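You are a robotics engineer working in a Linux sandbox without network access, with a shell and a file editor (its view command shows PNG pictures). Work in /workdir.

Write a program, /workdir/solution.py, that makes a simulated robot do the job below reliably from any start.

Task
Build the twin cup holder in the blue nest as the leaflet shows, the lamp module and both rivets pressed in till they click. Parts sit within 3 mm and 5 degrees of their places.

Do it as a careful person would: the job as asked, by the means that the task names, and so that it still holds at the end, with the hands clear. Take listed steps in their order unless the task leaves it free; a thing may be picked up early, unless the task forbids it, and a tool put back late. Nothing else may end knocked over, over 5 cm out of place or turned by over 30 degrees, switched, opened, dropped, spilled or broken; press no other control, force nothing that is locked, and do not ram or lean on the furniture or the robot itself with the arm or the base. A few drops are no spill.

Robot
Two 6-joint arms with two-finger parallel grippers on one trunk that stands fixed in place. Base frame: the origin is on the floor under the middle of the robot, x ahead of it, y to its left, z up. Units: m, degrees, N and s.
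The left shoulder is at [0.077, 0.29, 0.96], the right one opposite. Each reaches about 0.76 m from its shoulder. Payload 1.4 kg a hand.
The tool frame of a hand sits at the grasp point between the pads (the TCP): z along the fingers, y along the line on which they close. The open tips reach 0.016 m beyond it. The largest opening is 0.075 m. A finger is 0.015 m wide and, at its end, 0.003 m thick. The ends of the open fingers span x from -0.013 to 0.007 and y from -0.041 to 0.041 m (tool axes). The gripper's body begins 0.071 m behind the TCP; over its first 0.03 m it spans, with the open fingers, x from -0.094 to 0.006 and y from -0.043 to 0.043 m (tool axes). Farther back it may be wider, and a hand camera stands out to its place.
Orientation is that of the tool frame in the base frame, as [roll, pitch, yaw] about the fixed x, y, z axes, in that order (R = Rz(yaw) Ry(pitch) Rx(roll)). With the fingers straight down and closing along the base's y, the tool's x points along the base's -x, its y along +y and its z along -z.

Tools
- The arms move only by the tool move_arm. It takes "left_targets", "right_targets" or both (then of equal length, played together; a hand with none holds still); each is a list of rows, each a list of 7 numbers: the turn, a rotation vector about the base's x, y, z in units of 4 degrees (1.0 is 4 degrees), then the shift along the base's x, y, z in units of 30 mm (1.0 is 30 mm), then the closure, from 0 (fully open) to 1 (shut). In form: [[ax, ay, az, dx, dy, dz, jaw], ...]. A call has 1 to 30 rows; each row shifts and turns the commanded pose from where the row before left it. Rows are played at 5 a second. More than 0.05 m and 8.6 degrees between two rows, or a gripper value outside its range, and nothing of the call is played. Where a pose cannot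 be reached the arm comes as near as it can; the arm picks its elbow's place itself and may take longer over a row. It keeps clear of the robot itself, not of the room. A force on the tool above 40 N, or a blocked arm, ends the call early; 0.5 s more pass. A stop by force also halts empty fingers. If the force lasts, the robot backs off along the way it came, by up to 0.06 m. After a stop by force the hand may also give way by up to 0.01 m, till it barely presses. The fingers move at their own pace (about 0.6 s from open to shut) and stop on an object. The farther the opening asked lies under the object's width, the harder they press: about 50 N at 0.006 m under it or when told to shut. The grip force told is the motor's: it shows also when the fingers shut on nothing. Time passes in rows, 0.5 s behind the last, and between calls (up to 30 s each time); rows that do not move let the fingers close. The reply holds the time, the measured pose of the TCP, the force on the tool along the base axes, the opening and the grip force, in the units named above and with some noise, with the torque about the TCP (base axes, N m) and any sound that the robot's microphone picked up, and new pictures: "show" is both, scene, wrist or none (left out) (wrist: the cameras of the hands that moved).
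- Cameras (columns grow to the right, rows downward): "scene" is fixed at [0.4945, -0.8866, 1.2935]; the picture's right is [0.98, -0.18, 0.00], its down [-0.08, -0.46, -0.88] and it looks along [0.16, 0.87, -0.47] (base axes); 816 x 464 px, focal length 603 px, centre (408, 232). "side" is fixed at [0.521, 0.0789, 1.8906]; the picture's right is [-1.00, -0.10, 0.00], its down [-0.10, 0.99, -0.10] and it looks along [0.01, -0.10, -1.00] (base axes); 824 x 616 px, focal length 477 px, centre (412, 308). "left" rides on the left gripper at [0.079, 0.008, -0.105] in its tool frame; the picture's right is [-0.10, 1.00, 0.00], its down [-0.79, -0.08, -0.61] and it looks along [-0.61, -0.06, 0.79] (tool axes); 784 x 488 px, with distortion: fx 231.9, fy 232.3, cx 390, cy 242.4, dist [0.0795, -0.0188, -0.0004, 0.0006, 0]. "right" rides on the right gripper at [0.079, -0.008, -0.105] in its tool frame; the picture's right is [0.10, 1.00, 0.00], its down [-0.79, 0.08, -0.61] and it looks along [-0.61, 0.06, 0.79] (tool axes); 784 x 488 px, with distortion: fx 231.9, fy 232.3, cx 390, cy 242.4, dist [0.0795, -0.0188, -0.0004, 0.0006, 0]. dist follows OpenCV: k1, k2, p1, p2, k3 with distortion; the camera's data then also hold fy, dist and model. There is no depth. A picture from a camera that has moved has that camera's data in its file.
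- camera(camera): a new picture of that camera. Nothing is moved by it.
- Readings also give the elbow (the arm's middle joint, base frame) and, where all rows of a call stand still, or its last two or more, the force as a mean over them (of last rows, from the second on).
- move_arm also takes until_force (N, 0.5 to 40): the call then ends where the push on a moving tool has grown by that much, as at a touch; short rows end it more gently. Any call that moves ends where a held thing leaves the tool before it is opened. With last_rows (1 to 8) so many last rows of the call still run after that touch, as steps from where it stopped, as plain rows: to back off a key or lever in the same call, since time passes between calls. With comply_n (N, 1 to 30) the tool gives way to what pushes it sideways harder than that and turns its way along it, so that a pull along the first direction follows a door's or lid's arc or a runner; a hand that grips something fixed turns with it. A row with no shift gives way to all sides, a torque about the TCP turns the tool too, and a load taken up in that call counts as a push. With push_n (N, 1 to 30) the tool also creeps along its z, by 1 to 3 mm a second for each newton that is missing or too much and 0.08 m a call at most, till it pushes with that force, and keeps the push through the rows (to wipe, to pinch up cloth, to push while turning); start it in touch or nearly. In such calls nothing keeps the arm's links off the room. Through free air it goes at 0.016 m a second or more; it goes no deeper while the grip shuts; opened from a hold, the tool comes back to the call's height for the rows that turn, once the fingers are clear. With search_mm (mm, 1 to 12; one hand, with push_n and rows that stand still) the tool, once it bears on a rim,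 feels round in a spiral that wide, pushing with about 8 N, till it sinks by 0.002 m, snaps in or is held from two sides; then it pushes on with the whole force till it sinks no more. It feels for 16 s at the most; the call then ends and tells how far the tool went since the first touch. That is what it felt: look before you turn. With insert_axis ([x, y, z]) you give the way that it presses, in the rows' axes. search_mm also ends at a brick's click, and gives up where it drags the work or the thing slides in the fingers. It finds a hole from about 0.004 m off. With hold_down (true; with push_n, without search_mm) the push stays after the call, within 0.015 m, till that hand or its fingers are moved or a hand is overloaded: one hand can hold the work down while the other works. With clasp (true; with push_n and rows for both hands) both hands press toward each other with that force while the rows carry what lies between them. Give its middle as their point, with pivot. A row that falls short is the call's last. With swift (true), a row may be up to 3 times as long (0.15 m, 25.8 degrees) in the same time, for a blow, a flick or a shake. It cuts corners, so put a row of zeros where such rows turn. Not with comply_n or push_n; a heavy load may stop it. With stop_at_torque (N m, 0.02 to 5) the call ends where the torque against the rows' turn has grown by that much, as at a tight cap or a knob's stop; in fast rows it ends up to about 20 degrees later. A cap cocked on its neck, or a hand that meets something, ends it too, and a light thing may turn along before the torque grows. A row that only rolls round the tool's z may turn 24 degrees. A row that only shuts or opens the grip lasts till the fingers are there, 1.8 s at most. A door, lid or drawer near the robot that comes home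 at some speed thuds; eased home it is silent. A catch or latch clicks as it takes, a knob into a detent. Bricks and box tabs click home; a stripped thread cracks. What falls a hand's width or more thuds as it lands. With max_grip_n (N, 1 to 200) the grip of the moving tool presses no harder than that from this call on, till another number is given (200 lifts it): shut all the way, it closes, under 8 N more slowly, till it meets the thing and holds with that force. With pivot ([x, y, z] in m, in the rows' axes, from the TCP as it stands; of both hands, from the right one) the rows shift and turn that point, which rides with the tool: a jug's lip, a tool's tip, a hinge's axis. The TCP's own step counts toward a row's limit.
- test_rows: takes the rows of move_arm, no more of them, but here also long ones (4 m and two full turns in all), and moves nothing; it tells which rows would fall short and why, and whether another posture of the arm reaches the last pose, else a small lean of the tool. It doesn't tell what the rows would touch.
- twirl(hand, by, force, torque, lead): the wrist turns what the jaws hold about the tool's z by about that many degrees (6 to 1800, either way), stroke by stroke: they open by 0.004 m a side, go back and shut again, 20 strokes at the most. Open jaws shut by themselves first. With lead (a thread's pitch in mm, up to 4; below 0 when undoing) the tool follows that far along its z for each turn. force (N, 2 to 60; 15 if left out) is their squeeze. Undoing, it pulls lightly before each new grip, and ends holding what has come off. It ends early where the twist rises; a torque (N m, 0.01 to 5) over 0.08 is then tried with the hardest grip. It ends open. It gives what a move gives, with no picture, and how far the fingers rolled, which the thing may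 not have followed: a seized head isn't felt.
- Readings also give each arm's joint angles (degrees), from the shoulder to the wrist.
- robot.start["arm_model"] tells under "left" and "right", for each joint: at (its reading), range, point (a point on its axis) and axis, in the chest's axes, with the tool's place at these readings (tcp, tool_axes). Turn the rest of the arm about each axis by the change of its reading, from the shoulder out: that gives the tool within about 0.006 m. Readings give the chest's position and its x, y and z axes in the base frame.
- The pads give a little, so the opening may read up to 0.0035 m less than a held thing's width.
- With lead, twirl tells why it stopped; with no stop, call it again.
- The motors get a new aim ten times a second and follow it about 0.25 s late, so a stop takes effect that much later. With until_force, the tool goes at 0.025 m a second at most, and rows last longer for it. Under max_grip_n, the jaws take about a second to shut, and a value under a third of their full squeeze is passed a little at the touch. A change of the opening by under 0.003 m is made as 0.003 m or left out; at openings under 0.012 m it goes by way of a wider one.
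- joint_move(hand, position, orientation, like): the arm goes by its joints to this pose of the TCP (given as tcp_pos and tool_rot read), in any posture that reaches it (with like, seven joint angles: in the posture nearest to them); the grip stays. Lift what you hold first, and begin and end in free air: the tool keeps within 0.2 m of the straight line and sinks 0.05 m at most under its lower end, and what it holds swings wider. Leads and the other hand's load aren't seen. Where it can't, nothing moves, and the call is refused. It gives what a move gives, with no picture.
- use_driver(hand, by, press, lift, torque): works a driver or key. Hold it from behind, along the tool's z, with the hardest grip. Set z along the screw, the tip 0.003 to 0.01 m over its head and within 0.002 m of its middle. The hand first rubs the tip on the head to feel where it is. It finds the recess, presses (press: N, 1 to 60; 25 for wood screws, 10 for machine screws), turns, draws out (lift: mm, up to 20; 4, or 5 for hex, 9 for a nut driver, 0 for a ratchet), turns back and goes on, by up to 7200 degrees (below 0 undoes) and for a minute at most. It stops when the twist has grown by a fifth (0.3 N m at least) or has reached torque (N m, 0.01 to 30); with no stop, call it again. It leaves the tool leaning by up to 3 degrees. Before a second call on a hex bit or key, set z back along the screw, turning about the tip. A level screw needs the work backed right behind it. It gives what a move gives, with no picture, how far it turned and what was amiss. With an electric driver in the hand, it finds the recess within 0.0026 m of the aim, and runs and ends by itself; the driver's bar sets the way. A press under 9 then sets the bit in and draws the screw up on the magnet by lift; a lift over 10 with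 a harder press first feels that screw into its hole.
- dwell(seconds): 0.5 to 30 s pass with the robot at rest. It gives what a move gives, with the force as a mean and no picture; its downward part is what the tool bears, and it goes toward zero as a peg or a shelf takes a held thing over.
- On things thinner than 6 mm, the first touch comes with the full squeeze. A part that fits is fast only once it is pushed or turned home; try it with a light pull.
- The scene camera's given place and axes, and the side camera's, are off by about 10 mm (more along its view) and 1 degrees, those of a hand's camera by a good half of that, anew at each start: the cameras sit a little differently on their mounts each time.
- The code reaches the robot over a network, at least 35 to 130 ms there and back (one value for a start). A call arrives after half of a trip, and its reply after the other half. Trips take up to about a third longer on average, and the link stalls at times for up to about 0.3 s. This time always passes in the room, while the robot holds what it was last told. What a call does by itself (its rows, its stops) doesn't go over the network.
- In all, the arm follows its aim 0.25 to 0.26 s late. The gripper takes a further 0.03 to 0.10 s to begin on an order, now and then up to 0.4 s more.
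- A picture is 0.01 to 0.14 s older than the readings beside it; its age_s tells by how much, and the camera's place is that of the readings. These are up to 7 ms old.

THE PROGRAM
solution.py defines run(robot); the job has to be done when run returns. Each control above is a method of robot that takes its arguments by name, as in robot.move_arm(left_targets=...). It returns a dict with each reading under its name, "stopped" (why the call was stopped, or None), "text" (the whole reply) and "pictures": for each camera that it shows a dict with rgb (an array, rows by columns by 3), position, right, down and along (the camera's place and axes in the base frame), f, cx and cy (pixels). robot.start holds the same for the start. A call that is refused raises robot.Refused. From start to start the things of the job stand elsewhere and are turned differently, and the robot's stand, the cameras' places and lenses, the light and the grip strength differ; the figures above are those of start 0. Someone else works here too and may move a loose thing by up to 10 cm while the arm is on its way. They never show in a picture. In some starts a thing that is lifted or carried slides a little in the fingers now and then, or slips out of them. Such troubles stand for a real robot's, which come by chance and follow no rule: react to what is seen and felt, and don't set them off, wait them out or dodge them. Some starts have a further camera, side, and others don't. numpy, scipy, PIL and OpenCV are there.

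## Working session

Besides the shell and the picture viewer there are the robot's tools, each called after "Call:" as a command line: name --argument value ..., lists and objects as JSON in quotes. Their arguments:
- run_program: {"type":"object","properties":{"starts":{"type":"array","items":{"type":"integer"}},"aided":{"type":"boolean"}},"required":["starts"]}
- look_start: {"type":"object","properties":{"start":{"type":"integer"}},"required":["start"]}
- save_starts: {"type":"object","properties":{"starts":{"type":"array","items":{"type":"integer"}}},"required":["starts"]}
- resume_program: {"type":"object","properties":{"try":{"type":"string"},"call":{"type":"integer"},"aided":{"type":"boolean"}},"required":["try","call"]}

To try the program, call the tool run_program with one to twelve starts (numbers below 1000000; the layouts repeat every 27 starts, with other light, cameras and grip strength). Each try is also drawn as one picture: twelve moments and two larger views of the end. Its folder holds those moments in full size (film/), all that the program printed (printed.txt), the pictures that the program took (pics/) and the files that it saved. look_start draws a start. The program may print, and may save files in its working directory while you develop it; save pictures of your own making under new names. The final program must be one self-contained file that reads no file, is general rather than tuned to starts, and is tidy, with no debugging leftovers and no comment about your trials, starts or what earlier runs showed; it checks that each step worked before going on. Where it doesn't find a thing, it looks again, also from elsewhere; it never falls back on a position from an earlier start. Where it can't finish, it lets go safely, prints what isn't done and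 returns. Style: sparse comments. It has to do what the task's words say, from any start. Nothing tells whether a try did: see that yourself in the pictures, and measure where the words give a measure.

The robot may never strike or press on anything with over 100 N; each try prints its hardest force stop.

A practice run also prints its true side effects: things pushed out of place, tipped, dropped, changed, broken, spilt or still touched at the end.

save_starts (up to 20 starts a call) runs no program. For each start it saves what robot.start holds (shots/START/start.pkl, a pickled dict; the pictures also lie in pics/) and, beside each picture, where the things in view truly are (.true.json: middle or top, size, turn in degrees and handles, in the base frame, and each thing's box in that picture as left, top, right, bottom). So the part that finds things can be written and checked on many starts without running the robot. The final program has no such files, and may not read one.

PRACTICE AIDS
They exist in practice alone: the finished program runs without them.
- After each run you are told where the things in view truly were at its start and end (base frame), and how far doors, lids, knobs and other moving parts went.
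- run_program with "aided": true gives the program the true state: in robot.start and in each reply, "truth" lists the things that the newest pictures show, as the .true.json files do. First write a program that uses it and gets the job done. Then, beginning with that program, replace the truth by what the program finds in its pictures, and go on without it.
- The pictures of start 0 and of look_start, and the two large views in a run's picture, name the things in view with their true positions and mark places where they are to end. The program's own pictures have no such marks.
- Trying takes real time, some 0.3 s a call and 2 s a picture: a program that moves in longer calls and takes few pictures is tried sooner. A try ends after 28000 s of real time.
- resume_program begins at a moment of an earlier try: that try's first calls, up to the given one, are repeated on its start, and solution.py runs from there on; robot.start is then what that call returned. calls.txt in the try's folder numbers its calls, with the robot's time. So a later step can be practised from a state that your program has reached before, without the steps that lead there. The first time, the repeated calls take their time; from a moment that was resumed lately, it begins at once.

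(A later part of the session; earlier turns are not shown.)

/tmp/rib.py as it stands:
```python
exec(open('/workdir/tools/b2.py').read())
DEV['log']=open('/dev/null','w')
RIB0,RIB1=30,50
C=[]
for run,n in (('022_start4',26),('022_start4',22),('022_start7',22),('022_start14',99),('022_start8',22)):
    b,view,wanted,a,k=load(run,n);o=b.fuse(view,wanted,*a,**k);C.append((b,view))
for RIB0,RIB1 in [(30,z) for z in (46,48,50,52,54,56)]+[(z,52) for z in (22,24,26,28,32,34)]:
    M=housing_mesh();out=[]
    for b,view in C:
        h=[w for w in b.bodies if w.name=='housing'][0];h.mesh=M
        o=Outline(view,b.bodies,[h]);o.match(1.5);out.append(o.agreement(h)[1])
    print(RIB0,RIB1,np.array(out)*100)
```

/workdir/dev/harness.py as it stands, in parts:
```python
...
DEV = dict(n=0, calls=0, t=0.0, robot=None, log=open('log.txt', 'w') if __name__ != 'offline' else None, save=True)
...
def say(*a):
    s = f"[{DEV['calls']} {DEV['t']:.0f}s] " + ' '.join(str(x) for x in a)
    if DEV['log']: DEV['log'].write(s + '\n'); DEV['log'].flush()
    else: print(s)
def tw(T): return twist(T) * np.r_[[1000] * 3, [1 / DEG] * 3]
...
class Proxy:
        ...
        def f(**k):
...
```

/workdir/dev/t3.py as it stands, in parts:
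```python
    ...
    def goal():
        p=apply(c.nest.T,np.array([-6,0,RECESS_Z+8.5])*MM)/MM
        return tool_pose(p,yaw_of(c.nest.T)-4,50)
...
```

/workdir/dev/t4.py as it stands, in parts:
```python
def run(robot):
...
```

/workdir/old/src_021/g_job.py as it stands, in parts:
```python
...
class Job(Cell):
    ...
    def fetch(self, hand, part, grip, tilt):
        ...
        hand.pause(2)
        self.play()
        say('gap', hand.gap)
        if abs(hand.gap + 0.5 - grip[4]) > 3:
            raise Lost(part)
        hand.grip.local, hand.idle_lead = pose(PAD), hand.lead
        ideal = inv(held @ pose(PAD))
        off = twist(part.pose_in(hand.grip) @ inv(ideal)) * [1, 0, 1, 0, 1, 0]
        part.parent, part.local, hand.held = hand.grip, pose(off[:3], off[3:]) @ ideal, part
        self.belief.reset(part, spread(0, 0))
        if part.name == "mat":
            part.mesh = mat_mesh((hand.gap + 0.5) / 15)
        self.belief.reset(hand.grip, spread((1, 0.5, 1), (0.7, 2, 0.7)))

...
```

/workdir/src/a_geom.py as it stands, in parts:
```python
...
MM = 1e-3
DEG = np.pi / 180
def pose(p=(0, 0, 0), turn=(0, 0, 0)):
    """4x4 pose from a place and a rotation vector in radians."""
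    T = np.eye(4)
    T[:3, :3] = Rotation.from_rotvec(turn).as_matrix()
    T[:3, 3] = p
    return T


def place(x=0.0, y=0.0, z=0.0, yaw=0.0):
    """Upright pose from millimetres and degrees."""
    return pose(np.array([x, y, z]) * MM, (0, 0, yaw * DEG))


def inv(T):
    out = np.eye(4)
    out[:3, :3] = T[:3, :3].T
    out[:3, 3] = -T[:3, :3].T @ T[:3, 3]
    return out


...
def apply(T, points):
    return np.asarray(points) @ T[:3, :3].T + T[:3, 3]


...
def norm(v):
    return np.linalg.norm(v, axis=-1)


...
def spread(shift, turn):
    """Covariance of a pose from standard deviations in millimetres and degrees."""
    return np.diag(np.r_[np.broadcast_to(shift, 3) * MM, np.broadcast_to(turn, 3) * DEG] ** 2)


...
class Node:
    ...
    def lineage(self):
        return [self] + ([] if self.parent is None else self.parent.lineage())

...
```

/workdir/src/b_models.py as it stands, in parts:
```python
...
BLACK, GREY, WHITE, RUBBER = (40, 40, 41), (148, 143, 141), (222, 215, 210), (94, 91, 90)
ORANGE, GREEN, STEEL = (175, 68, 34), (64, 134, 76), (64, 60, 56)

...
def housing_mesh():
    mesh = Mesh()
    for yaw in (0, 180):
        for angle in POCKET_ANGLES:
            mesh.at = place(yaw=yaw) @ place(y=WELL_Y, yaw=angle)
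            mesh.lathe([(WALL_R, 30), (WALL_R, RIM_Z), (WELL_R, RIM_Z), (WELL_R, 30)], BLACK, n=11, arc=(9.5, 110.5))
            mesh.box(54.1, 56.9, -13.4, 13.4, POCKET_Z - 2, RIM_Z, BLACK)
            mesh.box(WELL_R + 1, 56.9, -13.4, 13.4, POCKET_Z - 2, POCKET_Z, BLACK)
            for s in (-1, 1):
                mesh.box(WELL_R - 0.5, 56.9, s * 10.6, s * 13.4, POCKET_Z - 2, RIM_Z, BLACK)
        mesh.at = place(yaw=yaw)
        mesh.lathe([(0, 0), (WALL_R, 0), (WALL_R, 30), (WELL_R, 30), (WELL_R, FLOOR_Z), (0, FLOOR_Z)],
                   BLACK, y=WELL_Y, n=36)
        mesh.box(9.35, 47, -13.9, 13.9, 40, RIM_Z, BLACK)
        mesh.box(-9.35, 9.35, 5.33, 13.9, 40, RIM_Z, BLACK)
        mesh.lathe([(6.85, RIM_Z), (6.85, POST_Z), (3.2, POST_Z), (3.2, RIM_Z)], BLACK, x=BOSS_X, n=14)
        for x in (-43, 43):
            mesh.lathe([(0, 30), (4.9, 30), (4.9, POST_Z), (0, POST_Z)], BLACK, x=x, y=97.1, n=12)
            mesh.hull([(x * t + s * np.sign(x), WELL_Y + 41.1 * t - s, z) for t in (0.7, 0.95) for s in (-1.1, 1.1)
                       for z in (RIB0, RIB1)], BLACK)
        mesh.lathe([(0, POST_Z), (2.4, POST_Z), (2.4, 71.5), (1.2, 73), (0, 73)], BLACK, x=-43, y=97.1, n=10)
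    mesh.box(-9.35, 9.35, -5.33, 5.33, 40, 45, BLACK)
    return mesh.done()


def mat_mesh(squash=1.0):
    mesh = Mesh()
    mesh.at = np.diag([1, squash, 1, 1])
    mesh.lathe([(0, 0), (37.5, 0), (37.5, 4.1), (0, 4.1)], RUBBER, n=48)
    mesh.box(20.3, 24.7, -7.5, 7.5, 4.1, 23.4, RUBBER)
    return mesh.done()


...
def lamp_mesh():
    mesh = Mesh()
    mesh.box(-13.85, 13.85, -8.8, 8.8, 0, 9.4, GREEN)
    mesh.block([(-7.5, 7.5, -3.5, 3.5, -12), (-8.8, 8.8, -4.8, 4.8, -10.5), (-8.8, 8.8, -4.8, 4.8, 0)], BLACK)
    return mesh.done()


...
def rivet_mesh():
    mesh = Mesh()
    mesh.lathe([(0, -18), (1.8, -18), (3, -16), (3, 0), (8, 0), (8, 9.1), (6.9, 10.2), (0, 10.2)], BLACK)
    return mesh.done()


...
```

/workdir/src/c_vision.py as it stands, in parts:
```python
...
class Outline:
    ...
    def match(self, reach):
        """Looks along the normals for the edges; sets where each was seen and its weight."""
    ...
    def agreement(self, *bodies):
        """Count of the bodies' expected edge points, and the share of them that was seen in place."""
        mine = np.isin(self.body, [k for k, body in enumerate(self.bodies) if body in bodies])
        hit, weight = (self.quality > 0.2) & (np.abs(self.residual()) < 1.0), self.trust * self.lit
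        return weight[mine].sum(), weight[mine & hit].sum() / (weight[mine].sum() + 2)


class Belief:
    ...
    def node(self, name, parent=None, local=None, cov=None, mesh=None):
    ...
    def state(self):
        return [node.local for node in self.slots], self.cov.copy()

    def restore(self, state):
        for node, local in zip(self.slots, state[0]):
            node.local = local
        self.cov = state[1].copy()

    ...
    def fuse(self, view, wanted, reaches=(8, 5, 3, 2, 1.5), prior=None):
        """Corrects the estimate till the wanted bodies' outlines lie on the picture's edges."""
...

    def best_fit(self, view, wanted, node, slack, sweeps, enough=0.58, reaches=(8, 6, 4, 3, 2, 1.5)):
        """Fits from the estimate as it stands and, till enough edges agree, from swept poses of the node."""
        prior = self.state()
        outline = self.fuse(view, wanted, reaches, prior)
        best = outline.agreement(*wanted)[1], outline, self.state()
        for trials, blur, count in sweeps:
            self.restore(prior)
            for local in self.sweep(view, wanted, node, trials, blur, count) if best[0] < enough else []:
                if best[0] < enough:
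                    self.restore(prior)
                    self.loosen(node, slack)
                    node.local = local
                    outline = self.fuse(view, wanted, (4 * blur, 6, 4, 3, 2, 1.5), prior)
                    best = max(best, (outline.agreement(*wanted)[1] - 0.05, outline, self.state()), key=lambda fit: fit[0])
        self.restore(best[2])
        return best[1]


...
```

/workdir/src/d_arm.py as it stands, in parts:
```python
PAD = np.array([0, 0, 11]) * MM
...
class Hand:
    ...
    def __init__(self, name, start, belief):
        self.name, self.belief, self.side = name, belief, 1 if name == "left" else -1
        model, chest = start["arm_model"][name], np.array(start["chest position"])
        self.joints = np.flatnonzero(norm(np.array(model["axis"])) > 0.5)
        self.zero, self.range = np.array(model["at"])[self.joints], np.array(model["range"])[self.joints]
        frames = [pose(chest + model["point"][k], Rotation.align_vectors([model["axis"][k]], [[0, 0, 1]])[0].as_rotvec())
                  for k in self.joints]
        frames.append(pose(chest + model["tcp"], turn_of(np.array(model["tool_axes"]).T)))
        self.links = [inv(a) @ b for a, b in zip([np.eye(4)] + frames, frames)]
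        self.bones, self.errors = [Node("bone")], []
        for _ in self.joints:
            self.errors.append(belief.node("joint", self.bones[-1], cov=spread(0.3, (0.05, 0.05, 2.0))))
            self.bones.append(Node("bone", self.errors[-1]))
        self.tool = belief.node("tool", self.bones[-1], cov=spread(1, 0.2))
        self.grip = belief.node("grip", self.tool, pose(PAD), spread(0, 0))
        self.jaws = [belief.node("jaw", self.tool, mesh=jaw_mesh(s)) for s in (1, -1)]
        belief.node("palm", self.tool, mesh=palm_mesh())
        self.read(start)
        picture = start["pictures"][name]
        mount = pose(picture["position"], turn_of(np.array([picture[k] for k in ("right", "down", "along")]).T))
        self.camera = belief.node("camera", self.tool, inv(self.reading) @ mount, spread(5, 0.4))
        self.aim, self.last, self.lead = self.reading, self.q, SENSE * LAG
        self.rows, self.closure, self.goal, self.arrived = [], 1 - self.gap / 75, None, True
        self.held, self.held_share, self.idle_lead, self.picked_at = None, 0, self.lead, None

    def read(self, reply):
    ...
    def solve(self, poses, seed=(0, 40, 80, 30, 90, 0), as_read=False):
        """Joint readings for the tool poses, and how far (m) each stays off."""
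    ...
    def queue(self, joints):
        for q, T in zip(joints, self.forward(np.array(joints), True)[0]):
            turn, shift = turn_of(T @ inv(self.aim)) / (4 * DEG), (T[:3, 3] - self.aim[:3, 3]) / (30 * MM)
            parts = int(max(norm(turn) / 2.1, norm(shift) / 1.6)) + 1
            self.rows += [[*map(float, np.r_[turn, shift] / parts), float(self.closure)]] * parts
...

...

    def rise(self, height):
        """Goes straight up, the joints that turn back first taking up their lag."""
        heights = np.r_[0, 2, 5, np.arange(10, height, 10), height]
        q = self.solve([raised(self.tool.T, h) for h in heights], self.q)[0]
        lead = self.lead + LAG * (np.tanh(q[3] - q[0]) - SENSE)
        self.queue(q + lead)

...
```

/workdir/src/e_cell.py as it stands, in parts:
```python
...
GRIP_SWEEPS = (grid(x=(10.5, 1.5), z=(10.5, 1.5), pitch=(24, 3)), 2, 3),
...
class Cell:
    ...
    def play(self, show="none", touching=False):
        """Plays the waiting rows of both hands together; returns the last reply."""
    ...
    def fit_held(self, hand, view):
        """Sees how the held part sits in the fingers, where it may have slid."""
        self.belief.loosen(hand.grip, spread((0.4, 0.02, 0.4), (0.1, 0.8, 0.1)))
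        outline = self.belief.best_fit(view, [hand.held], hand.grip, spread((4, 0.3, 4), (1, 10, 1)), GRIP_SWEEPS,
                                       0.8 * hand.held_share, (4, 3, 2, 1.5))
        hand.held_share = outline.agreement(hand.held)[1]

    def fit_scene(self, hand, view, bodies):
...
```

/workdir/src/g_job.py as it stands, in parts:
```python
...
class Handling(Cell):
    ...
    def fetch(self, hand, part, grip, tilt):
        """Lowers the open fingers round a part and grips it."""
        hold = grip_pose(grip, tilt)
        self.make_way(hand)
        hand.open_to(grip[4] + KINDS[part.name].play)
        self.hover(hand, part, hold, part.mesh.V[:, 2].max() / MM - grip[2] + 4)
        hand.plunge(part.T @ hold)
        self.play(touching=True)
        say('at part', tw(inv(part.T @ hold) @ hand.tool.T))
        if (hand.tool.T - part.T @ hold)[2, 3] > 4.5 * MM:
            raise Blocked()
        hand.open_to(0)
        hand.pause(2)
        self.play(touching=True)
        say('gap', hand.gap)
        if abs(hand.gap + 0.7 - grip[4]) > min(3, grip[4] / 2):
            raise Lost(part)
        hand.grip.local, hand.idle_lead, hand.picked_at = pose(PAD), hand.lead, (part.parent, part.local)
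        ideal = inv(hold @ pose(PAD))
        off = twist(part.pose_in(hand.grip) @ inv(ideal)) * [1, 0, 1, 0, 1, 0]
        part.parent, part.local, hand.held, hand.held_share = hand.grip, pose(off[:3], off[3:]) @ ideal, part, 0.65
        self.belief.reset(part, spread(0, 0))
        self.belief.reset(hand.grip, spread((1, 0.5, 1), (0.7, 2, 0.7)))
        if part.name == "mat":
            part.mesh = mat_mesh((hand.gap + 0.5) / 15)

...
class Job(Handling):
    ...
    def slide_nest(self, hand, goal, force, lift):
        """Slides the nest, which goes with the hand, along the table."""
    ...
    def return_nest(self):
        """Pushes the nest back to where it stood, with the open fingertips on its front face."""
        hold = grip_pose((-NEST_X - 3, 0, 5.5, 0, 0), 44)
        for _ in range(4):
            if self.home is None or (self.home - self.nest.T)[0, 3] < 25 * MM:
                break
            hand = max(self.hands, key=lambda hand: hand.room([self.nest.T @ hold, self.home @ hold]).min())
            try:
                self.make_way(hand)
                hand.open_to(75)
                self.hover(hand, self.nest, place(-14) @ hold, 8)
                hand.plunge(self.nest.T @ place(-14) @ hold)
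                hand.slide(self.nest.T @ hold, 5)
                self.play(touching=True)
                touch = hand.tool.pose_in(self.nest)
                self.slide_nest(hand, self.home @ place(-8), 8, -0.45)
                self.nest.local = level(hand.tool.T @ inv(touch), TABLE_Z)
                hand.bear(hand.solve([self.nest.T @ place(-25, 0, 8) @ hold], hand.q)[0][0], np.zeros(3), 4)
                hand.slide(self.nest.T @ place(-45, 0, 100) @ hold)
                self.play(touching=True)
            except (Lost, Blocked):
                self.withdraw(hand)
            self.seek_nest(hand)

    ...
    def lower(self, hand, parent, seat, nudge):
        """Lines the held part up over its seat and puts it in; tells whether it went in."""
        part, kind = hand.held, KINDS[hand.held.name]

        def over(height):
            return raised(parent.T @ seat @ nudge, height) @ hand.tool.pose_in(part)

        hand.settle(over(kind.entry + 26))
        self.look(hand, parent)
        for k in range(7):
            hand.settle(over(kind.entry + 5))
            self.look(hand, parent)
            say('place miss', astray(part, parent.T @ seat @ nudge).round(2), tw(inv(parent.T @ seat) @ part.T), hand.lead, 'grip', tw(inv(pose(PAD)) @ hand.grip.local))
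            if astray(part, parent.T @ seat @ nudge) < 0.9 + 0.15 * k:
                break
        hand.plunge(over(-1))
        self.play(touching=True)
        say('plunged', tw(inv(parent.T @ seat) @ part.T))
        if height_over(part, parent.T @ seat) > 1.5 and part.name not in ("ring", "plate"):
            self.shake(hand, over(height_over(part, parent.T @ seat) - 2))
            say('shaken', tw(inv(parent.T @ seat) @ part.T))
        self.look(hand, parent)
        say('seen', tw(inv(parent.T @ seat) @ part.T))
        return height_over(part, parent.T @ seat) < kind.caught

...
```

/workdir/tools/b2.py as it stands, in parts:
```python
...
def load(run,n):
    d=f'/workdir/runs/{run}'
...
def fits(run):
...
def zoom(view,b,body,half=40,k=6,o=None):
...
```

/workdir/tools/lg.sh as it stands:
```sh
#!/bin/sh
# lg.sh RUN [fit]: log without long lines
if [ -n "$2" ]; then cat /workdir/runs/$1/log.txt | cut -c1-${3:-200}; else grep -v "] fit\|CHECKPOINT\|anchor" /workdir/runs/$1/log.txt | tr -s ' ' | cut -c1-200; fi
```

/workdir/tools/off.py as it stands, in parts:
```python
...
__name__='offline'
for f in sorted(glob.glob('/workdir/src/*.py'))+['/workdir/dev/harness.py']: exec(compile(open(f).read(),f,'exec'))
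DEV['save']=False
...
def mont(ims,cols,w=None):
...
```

```bash
cd /workdir && sed -i 's/^for RIB0,RIB1 in .*/for RIB0,RIB1 in [(30,z) for z in (55.5,56.3,57,57.8)]:/' /tmp/rib.py && python3 /tmp/rib.py; cat > /tmp/hf.py <<'E'
exec(open('/workdir/tools/b2.py').read())
DEV['log']=open('/dev/null','w')
RIB0,RIB1=30,56.3
rng=np.random.default_rng(0)
for run in('022_start7','022_start8','022_start13','022_start14','022_start3'):
    last=-9
    for call,fs in fits(run).items():
        n,line=fs[0]
        if not re.match(r'\w+:\S+\s*$',line) or call<28 or 'jaw' in line: continue
        first=call-last>5;last=call
        b,view,wanted,a,k=load(run,n);tool=view.node.parent;part=wanted[0]
        if tool not in part.lineage() or not first: continue
        if part.name=='mat': part.mesh=mat_mesh(13.3/15)
        grip=part.parent;st=b.state();g0=grip.local
        o=b.fuse(view,wanted,(4,3,2,1.5));s0=o.agreement(part)[1];g1=grip.local
        b.restore(st);o=b.best_fit(view,[part],grip,spread((4,.3,4),(1,10,1)),GRIP_SWEEPS,2,(4,3,2,1.5));s1=o.agreement(part)[1];g2=grip.local
        res=[]
        for sl in(place(z=5),place(x=5),place(x=-3,z=3),pose(turn=(0,8*DEG,0)),pose(turn=(0,-8*DEG,0))):
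            b.restore(st);grip.local=g1@inv(sl);s2=b.state()
            sp=b.fuse(view,wanted,(4,3,2,1.5)).agreement(part)[1];e1=tw(inv(g1)@grip.local);b.restore(s2)
            o=b.best_fit(view,[part],grip,spread((4,.3,4),(1,10,1)),GRIP_SWEEPS,2,(4,3,2,1.5));e=tw(inv(g1)@grip.local)
            res.append('%.2f>%.2f(%.0f,%.0f°)'%(sp,o.agreement(part)[1],norm(e[:3]),e[4]))
        print(run[9:],call,part.name,'%.2f %.2f'%(s0,s1),tw(inv(g1)@g2)[[0,2,4]].round(1),' '.join(res),flush=True)
E
python3 /tmp/hf.py
```

```text
30 55.5 [82.21 89.17 27.76 84.7  68.56]
30 56.3 [80.75 88.52 27.76 84.68 68.7 ]
30 57 [79.35 86.53 27.98 83.02 68.88]
30 57.8 [80.1  86.88 27.98 82.95 66.83]
7 32 housing 0.80 0.80 [0. 0. 0.] 0.14>0.81(0,0°) 0.11>0.81(0,0°) 0.55>0.81(0,0°) 0.18>0.82(0,0°) 0.27>0.81(0,0°)
7 46 mat 0.49 0.72 [-3.6  6.3 -2.4] 0.16>0.71(7,-2°) 0.31>0.63(8,-2°) 0.42>0.71(7,-2°) 0.26>0.71(7,-2°) 0.24>0.71(7,-2°)
7 59 mat 0.38 0.66 [-4.   6.3 -0.7] 0.31>0.66(7,-1°) 0.29>0.66(8,-1°) 0.41>0.66(7,-1°) 0.34>0.71(6,-3°) 0.29>0.65(8,-1°)
7 72 finger 0.68 0.68 [0. 0. 0.] 0.41>0.66(1,-1°) 0.34>0.72(2,1°) 0.48>0.62(1,-1°) 0.60>0.65(0,-1°) 0.58>0.73(1,-0°)
7 84 finger 0.69 0.69 [0. 0. 0.] 0.49>0.70(3,-3°) 0.35>0.70(1,-2°) 0.60>0.67(3,-4°) 0.52>0.68(2,-3°) 0.58>0.71(1,-3°)
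7 95 finger 0.61 0.68 [ 1.2  0.  -2.3] 0.46>0.63(2,-2°) 0.30>0.67(1,-2°) 0.65>0.65(4,-2°) 0.52>0.64(2,-5°) 0.50>0.67(1,-2°)
7 108 finger 0.70 0.70 [0. 0. 0.] 0.46>0.70(2,-4°) 0.43>0.78(2,-2°) 0.59>0.65(2,-6°) 0.55>0.67(1,-5°) 0.49>0.69(1,-3°)
7 122 finger 0.85 0.85 [0. 0. 0.] 0.50>0.80(3,-1°) 0.26>0.86(1,0°) 0.73>0.82(3,-1°) 0.52>0.63(2,-6°) 0.52>0.76(3,10°)
7 133 finger 0.67 0.67 [0. 0. 0.] 0.54>0.63(5,9°) 0.45>0.68(5,11°) 0.68>0.68(4,-1°) 0.55>0.67(5,10°) 0.48>0.70(1,-0°)
7 144 lamp 0.36 0.36 [0. 0. 0.] 0.16>0.16(5,0°) 0.31>0.47(6,18°) 0.34>0.43(8,6°) 0.28>0.38(0,-0°) 0.06>0.06(0,8°)
7 164 ring 0.79 0.79 [0. 0. 0.] 0.46>0.78(0,0°) 0.50>0.78(0,0°) 0.78>0.78(2,-0°) 0.29>0.79(0,0°) 0.82>0.82(1,1°)
7 176 ring 0.80 0.80 [0. 0. 0.] 0.41>0.79(1,1°) 0.60>0.76(1,1°) 0.70>0.77(1,1°) 0.70>0.77(1,1°) 0.73>0.73(1,1°)
7 189 plate 0.86 0.86 [0. 0. 0.] 0.06>0.86(0,-0°) 0.07>0.86(0,-0°) 0.40>0.86(0,0°) 0.19>0.86(0,-0°) 0.21>0.86(0,-0°)
7 201 rivet 0.64 0.64 [0. 0. 0.] 0.39>0.58(3,-1°) 0.45>0.67(2,1°) 0.63>0.63(4,-1°) 0.65>0.65(1,-7°) 0.68>0.68(0,8°)
7 219 rivet 0.73 0.88 [-2.4  2.8  2.7] 0.59>0.68(3,-2°) 0.38>0.89(5,3°) 0.63>0.63(4,-2°) 0.56>0.76(2,1°) 0.68>0.88(4,3°)
8 29 housing 0.78 0.78 [0. 0. 0.] 0.14>0.78(0,-0°) 0.11>0.78(0,-0°) 0.49>0.78(0,-0°) 0.24>0.79(0,-0°) 0.32>0.78(0,-0°)
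8 42 housing 0.75 0.75 [0. 0. 0.] 0.18>0.75(0,-0°) 0.16>0.75(0,-0°) 0.40>0.75(0,-0°) 0.26>0.75(0,-0°) 0.26>0.76(0,-0°)
8 54 mat 0.50 0.80 [-4.   6.7 -2.3] 0.14>0.79(8,-2°) 0.25>0.80(8,-2°) 0.37>0.79(8,-2°) 0.28>0.80(8,-2°) 0.21>0.60(8,-1°)
8 67 mat 0.46 0.75 [-3.4  6.4 -2.4] 0.16>0.75(7,-2°) 0.37>0.74(7,-2°) 0.39>0.75(7,-2°) 0.27>0.75(7,-2°) 0.19>0.75(7,-2°)
8 80 finger 0.65 0.65 [0. 0. 0.] 0.41>0.68(2,-1°) 0.51>0.70(3,2°) 0.58>0.65(2,-1°) 0.61>0.66(1,0°) 0.62>0.68(2,1°)
8 92 finger 0.69 0.69 [0. 0. 0.] 0.65>0.65(5,2°) 0.35>0.68(2,-3°) 0.66>0.66(4,-0°) 0.47>0.65(2,-4°) 0.58>0.65(2,-4°)
8 103 finger 0.61 0.61 [0. 0. 0.] 0.55>0.55(5,1°) 0.45>0.63(2,-8°) 0.42>0.62(3,-11°) 0.61>0.71(1,-2°) 0.53>0.65(1,-2°)
8 119 finger 0.62 0.72 [-0.3  1.1 -2.3] 0.43>0.62(1,-3°) 0.43>0.73(3,-2°) 0.52>0.62(1,-3°) 0.54>0.68(1,-3°) 0.56>0.70(1,-0°)
8 133 finger 0.53 0.61 [-2.3 -3.3  7.7] 0.49>0.59(4,-0°) 0.37>0.61(0,1°) 0.55>0.55(4,-0°) 0.45>0.62(2,-1°) 0.51>0.62(1,2°)
13 30 housing 0.80 0.80 [0. 0. 0.] 0.14>0.80(0,-0°) 0.13>0.80(0,-0°) 0.54>0.81(0,-0°) 0.19>0.80(0,-0°) 0.28>0.80(0,-0°)
13 44 mat 0.55 0.70 [-3.6  6.3 -2.9] 0.13>0.68(7,-3°) 0.30>0.70(7,-3°) 0.43>0.69(7,-3°) 0.30>0.67(5,-5°) 0.21>0.71(7,-3°)
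13 56 mat 0.54 0.81 [-3.3  6.9 -3. ] 0.14>0.81(8,-3°) 0.30>0.80(8,-3°) 0.41>0.81(8,-3°) 0.19>0.72(6,-5°) 0.21>0.81(8,-3°)
13 68 finger 0.71 0.82 [-0.7  1.2 -1.2] 0.52>0.73(1,-2°) 0.47>0.80(3,-0°) 0.54>0.73(2,-3°) 0.61>0.73(1,-2°) 0.62>0.78(2,-1°)
13 81 finger 0.75 0.75 [0. 0. 0.] 0.61>0.74(3,-4°) 0.39>0.76(2,-1°) 0.62>0.69(3,-6°) 0.60>0.70(1,-5°) 0.60>0.73(1,-5°)
13 95 finger 0.66 0.66 [0. 0. 0.] 0.60>0.69(2,-1°) 0.43>0.68(0,-1°) 0.68>0.68(4,-1°) 0.56>0.68(1,-1°) 0.55>0.69(1,-1°)
13 111 finger 0.62 0.68 [ 0.8  1.3 -4.4] 0.33>0.61(1,-0°) 0.40>0.80(3,-0°) 0.51>0.58(2,-5°) 0.48>0.66(1,-3°) 0.39>0.66(2,-4°)
13 126 finger 0.82 0.82 [0. 0. 0.] 0.63>0.63(5,1°) 0.32>0.71(1,-1°) 0.62>0.70(4,-4°) 0.60>0.69(1,-2°) 0.60>0.72(1,-2°)
13 137 finger 0.78 0.78 [0. 0. 0.] 0.53>0.76(2,-2°) 0.44>0.58(3,4°) 0.74>0.74(4,-2°) 0.68>0.75(1,-2°) 0.57>0.72(0,0°)
13 161 finger 0.70 0.78 [-0.4  0.6  3.7] 0.58>0.74(1,3°) 0.38>0.78(1,4°) 0.63>0.75(1,3°) 0.53>0.78(1,4°) 0.81>0.81(0,7°)
14 28 housing 0.78 0.78 [0. 0. 0.] 0.16>0.80(0,-0°) 0.16>0.79(0,-0°) 0.50>0.79(0,-0°) 0.21>0.78(0,-0°) 0.22>0.79(0,0°)
14 40 mat 0.50 0.64 [-3.2  6.4 -3.1] 0.16>0.61(7,-3°) 0.17>0.64(7,-3°) 0.39>0.62(7,-3°) 0.23>0.63(7,-3°) 0.26>0.63(7,-3°)
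14 53 mat 0.50 0.74 [-3.4  7.1 -2.6] 0.22>0.74(8,-3°) 0.31>0.75(8,-3°) 0.46>0.74(8,-3°) 0.16>0.72(6,-4°) 0.25>0.75(8,-3°)
14 66 finger 0.47 0.47 [0. 0. 0.] 0.31>0.48(13,17°) 0.10>0.58(1,1°) 0.47>0.47(4,1°) 0.33>0.55(0,-2°) 0.43>0.51(1,3°)
14 78 finger 0.71 0.71 [0. 0. 0.] 0.58>0.70(3,-5°) 0.34>0.74(1,-4°) 0.59>0.70(3,-5°) 0.56>0.71(2,-5°) 0.53>0.72(2,-4°)
14 90 finger 0.61 0.61 [0. 0. 0.] 0.53>0.53(5,-0°) 0.44>0.65(1,-2°) 0.66>0.66(4,-2°) 0.54>0.64(1,-3°) 0.59>0.59(1,7°)
3 47 housing 0.53 0.78 [ 0.4  0.4 -1.2] 0.13>0.79(1,-1°) 0.13>0.79(1,-1°) 0.45>0.79(1,-1°) 0.22>0.79(1,-1°) 0.31>0.79(1,-1°)
3 58 mat 0.45 0.74 [-3.2  6.2 -2.4] 0.16>0.73(7,-2°) 0.31>0.75(7,-2°) 0.41>0.76(7,-2°) 0.17>0.76(7,-2°) 0.19>0.74(7,-2°)
3 70 mat 0.52 0.78 [-3.6  6.4 -2.5] 0.17>0.78(7,-2°) 0.33>0.78(7,-3°) 0.37>0.79(7,-2°) 0.20>0.79(7,-3°) 0.26>0.78(7,-2°)
3 82 finger 0.64 0.70 [-0.9  1.5 -0.1] 0.42>0.71(1,-1°) 0.41>0.74(3,0°) 0.61>0.67(3,3°) 0.59>0.70(2,-0°) 0.57>0.69(2,0°)
3 95 finger 0.76 0.76 [0. 0. 0.] 0.59>0.71(4,-4°) 0.34>0.79(1,0°) 0.69>0.69(4,-1°) 0.48>0.70(2,-4°) 0.64>0.64(0,8°)
3 106 finger 0.65 0.65 [0. 0. 0.] 0.49>0.68(2,-2°) 0.44>0.72(1,-2°) 0.66>0.66(4,-2°) 0.63>0.63(1,-7°) 0.49>0.67(0,-2°)
```

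```bash
cd /workdir && sed -i 's/for z in (RIB0, RIB1)\]/for z in (30, 55.6)]/' src/b_models.py; grep -h -A12 "INSTALL mat" runs/022*/log.txt | grep gap | awk '{printf "%.1f ", $4}'; tools/lg.sh 022_start7 fit 100 | grep -E "^\[(4[6-9]|5[0-2]|14[4-9]|15[0-4]) .*fit [0-9]+ [0-9.]+s (mat|lamp)" ; python3 - <<'E'
exec(open('/workdir/tools/b2.py').read())
DEV['log']=open('/dev/null','w')
ims=[];F=fits('022_start7')
for run,n in (('022_start7',F[46][0][0]),('022_start7',F[144][0][0]),('022_start7',F[201][0][0])):
    b,view,wanted,a,k=load(run,n)
    w=wanted[0]
    if w.name=='mat': w.mesh=mat_mesh(13.3/15)
    b.fuse(view,wanted,*a,**k)
    ims.append(zoom(view,b,w,half=75 if w.name=='mat' else 37,k=3 if w.name=='mat' else 6))
cv2.imwrite('v/m.png',mont(ims,3,450))
E
```

```text
12.1 12.1 12.2 12.2 12.2 12.2 12.2 12.2 12.2 12.2 12.0 12.0 12.1 12.2 12.1 12.1 [46 117s] fit 52 0.1s mat:142/0.77/1.6
[47 120s] fit 54 0.1s mat:128/0.81/0.1
[48 122s] fit 56 0.1s mat:132/0.84/0.0
[144 363s] fit 136 0.1s lamp:64/0.36/0.1
[144 363s] fit 137 0.1s lamp:39/0.39/9.6
[144 363s] fit 138 0.1s lamp:51/0.40/3.1
[144 363s] fit 139 0.1s lamp:63/0.30/14.3
[145 366s] fit 141 0.1s lamp:41/0.47/0.1
[146 369s] fit 143 0.1s lamp:34/0.57/0.0
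[149 376s] fit 145 0.1s lamp:13/0.78/0.2
[154 382s] fit 147 0.1s lamp:11/0.75/0.1
```

View /workdir/v/m.png

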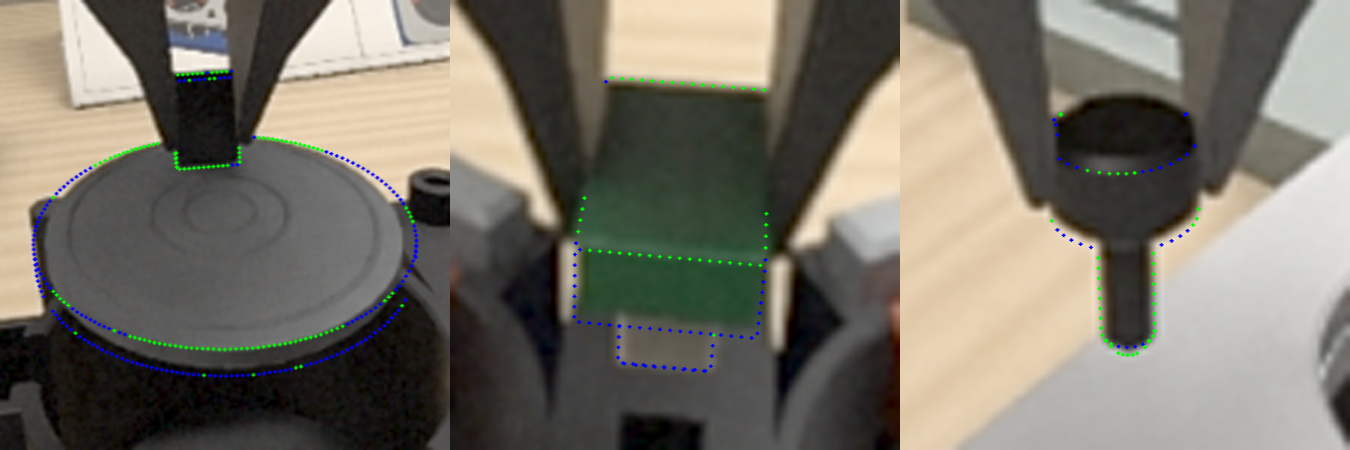

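```bash
cd /workdir && cat > tools/ed.py <<'E'
def sub(f,a,b):
    f='/workdir/'+f;s=open(f).read();assert s.count(a)==1,(f,a,s.count(a));open(f,'w').write(s.replace(a,b))
E
python3 - <<'E'
exec(open('/workdir/tools/ed.py').read())
sub('src/b_models.py',"(-8.8, 8.8, -4.8, 4.8, 0)], BLACK)","(-8.8, 8.8, -4.8, 4.8, 0)], BEIGE)")
sub('src/b_models.py',"ORANGE, GREEN, STEEL = (175, 68, 34), (64, 134, 76), (64, 60, 56)","ORANGE, GREEN, STEEL, BEIGE = (175, 68, 34), (64, 134, 76), (64, 60, 56), (200, 180, 140)")
sub('src/b_models.py',"(3, 0), (8, 0), (8, 9.1)","(3, 0), (6.9, 0), (8, 1.1), (8, 9.1)")
sub('src/g_job.py',"mat_mesh((hand.gap + 0.5) / 15)","mat_mesh((hand.gap + 0.3) / 15)")
sub('src/c_vision.py',"enough=0.58, reaches=(8, 6, 4, 3, 2, 1.5)):","enough, reaches=(8, 6, 4, 3, 2, 1.5), margin=0.05):")
sub('src/c_vision.py',"""                    best = max(best, (outline.agreement(*wanted)[1] - 0.05, outline, self.state()), key=lambda fit: fit[0])
""","""                    if outline.agreement(*wanted)[1] - margin > best[0]:
                        best = outline.agreement(*wanted)[1] - margin, outline, self.state()
""")
sub('src/e_cell.py',"""        outline = self.belief.best_fit(view, [hand.held], hand.grip, spread((4, 0.3, 4), (1, 10, 1)), GRIP_SWEEPS,
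                                       0.8 * hand.held_share, (4, 3, 2, 1.5))
        hand.held_share = outline.agreement(hand.held)[1]
""","""        self.belief.best_fit(view, [hand.held], hand.grip, spread((4, 0.3, 4), (1, 10, 1)), GRIP_SWEEPS, 0.45,
                             (4, 3, 2, 1.5), 0.25)
""")
sub('src/d_arm.py',"self.held, self.held_share, self.idle_lead, self.picked_at = None, 0, self.lead, None","self.held, self.idle_lead, self.picked_at = None, self.lead, None")
sub('src/g_job.py',"part.parent, part.local, hand.held, hand.held_share = hand.grip, pose(off[:3], off[3:]) @ ideal, part, 0.65","part.parent, part.local, hand.held = hand.grip, pose(off[:3], off[3:]) @ ideal, part")
sub('src/d_arm.py',"""    def rise(self, height):""","""    def top_up(self, goal):
        \"\"\"Sends the joints further by what they fell short of the goal.\"\"\"
        self.queue(np.linspace(self.last, self.last + 0.8 * (self.solve([goal], self.q)[0][0] - self.q), 4)[1:])

    def rise(self, height):""")
sub('src/g_job.py',"""        say('at part', tw(inv(part.T @ hold) @ hand.tool.T))
""","""        say('at part', tw(inv(part.T @ hold) @ hand.tool.T))
        for _ in range(2):
            if (hand.tool.T - part.T @ hold)[2, 3] > 2.5 * MM:
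                hand.top_up(part.T @ hold)
                self.play(touching=True)
                say('topped', tw(inv(part.T @ hold) @ hand.tool.T))
""")
sub('src/g_job.py',"self.slide_nest(hand, self.home @ place(-8), 8, -0.45)","self.slide_nest(hand, self.home @ place(-8), 8, 0.2)")
sub('src/g_job.py',"""tw(inv(pose(PAD)) @ hand.grip.local))
""","""tw(inv(pose(PAD)) @ hand.grip.local), 'ERR', err(part, parent))
""")
sub('src/g_job.py',"""say('seen', tw(inv(parent.T @ seat) @ part.T))""","""say('seen', tw(inv(parent.T @ seat) @ part.T), 'ERR', err(part, parent))""")
open('/workdir/dev/harness.py','a').write('''def terr(b):
    c = apply(b.T, (b.mesh.V.min(0) + b.mesh.V.max(0)) / 2)
    ts = [t for t in DEV.get('truth') or [] if b.name in t['name']]
    if not ts: return np.full(4, np.nan)
    t = min(ts, key=lambda t: norm(np.array(t['centre']) - c))
    return np.r_[(np.array(t['centre']) - c) / MM, t['tilt']]
def err(part, parent):
    a, b = terr(part), terr(parent)
    return np.r_[a[:3] - b[:3], a[3]].round(1)
''')
E
grep -n "best_fit" src/*.py | cut -c1-150; ./go.sh - 0 16
```

```text
src/c_vision.py:274:    def best_fit(self, view, wanted, node, slack, sweeps, enough, reaches=(8, 6, 4, 3, 2, 1.5), margin=0.05):
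src/e_cell.py:97:        self.belief.best_fit(view, [hand.held], hand.grip, spread((4, 0.3, 4), (1, 10, 1)), GRIP_SWEEPS, 0.45,
src/e_cell.py:103:        return self.belief.best_fit(view, bodies, hand.tool, wobble(5, 0.5), HAND_SWEEPS, 0.65 if arrived else 0.5,
src/e_cell.py:130:        outline = self.belief.best_fit(view, hand.jaws, hand.camera, spread(0, 0), [sweep], 0.8, NEAR)
src/e_cell.py:165:        if self.belief.best_fit(view, bodies, self.nest, spread(0, 0), [sweep], 0.7).agreement(*bodies)[1] > 0.45:
src/g_job.py:93:            outline = self.belief.best_fit(view, [part], part, spread(0, 0), [sweep], 0.65)
```

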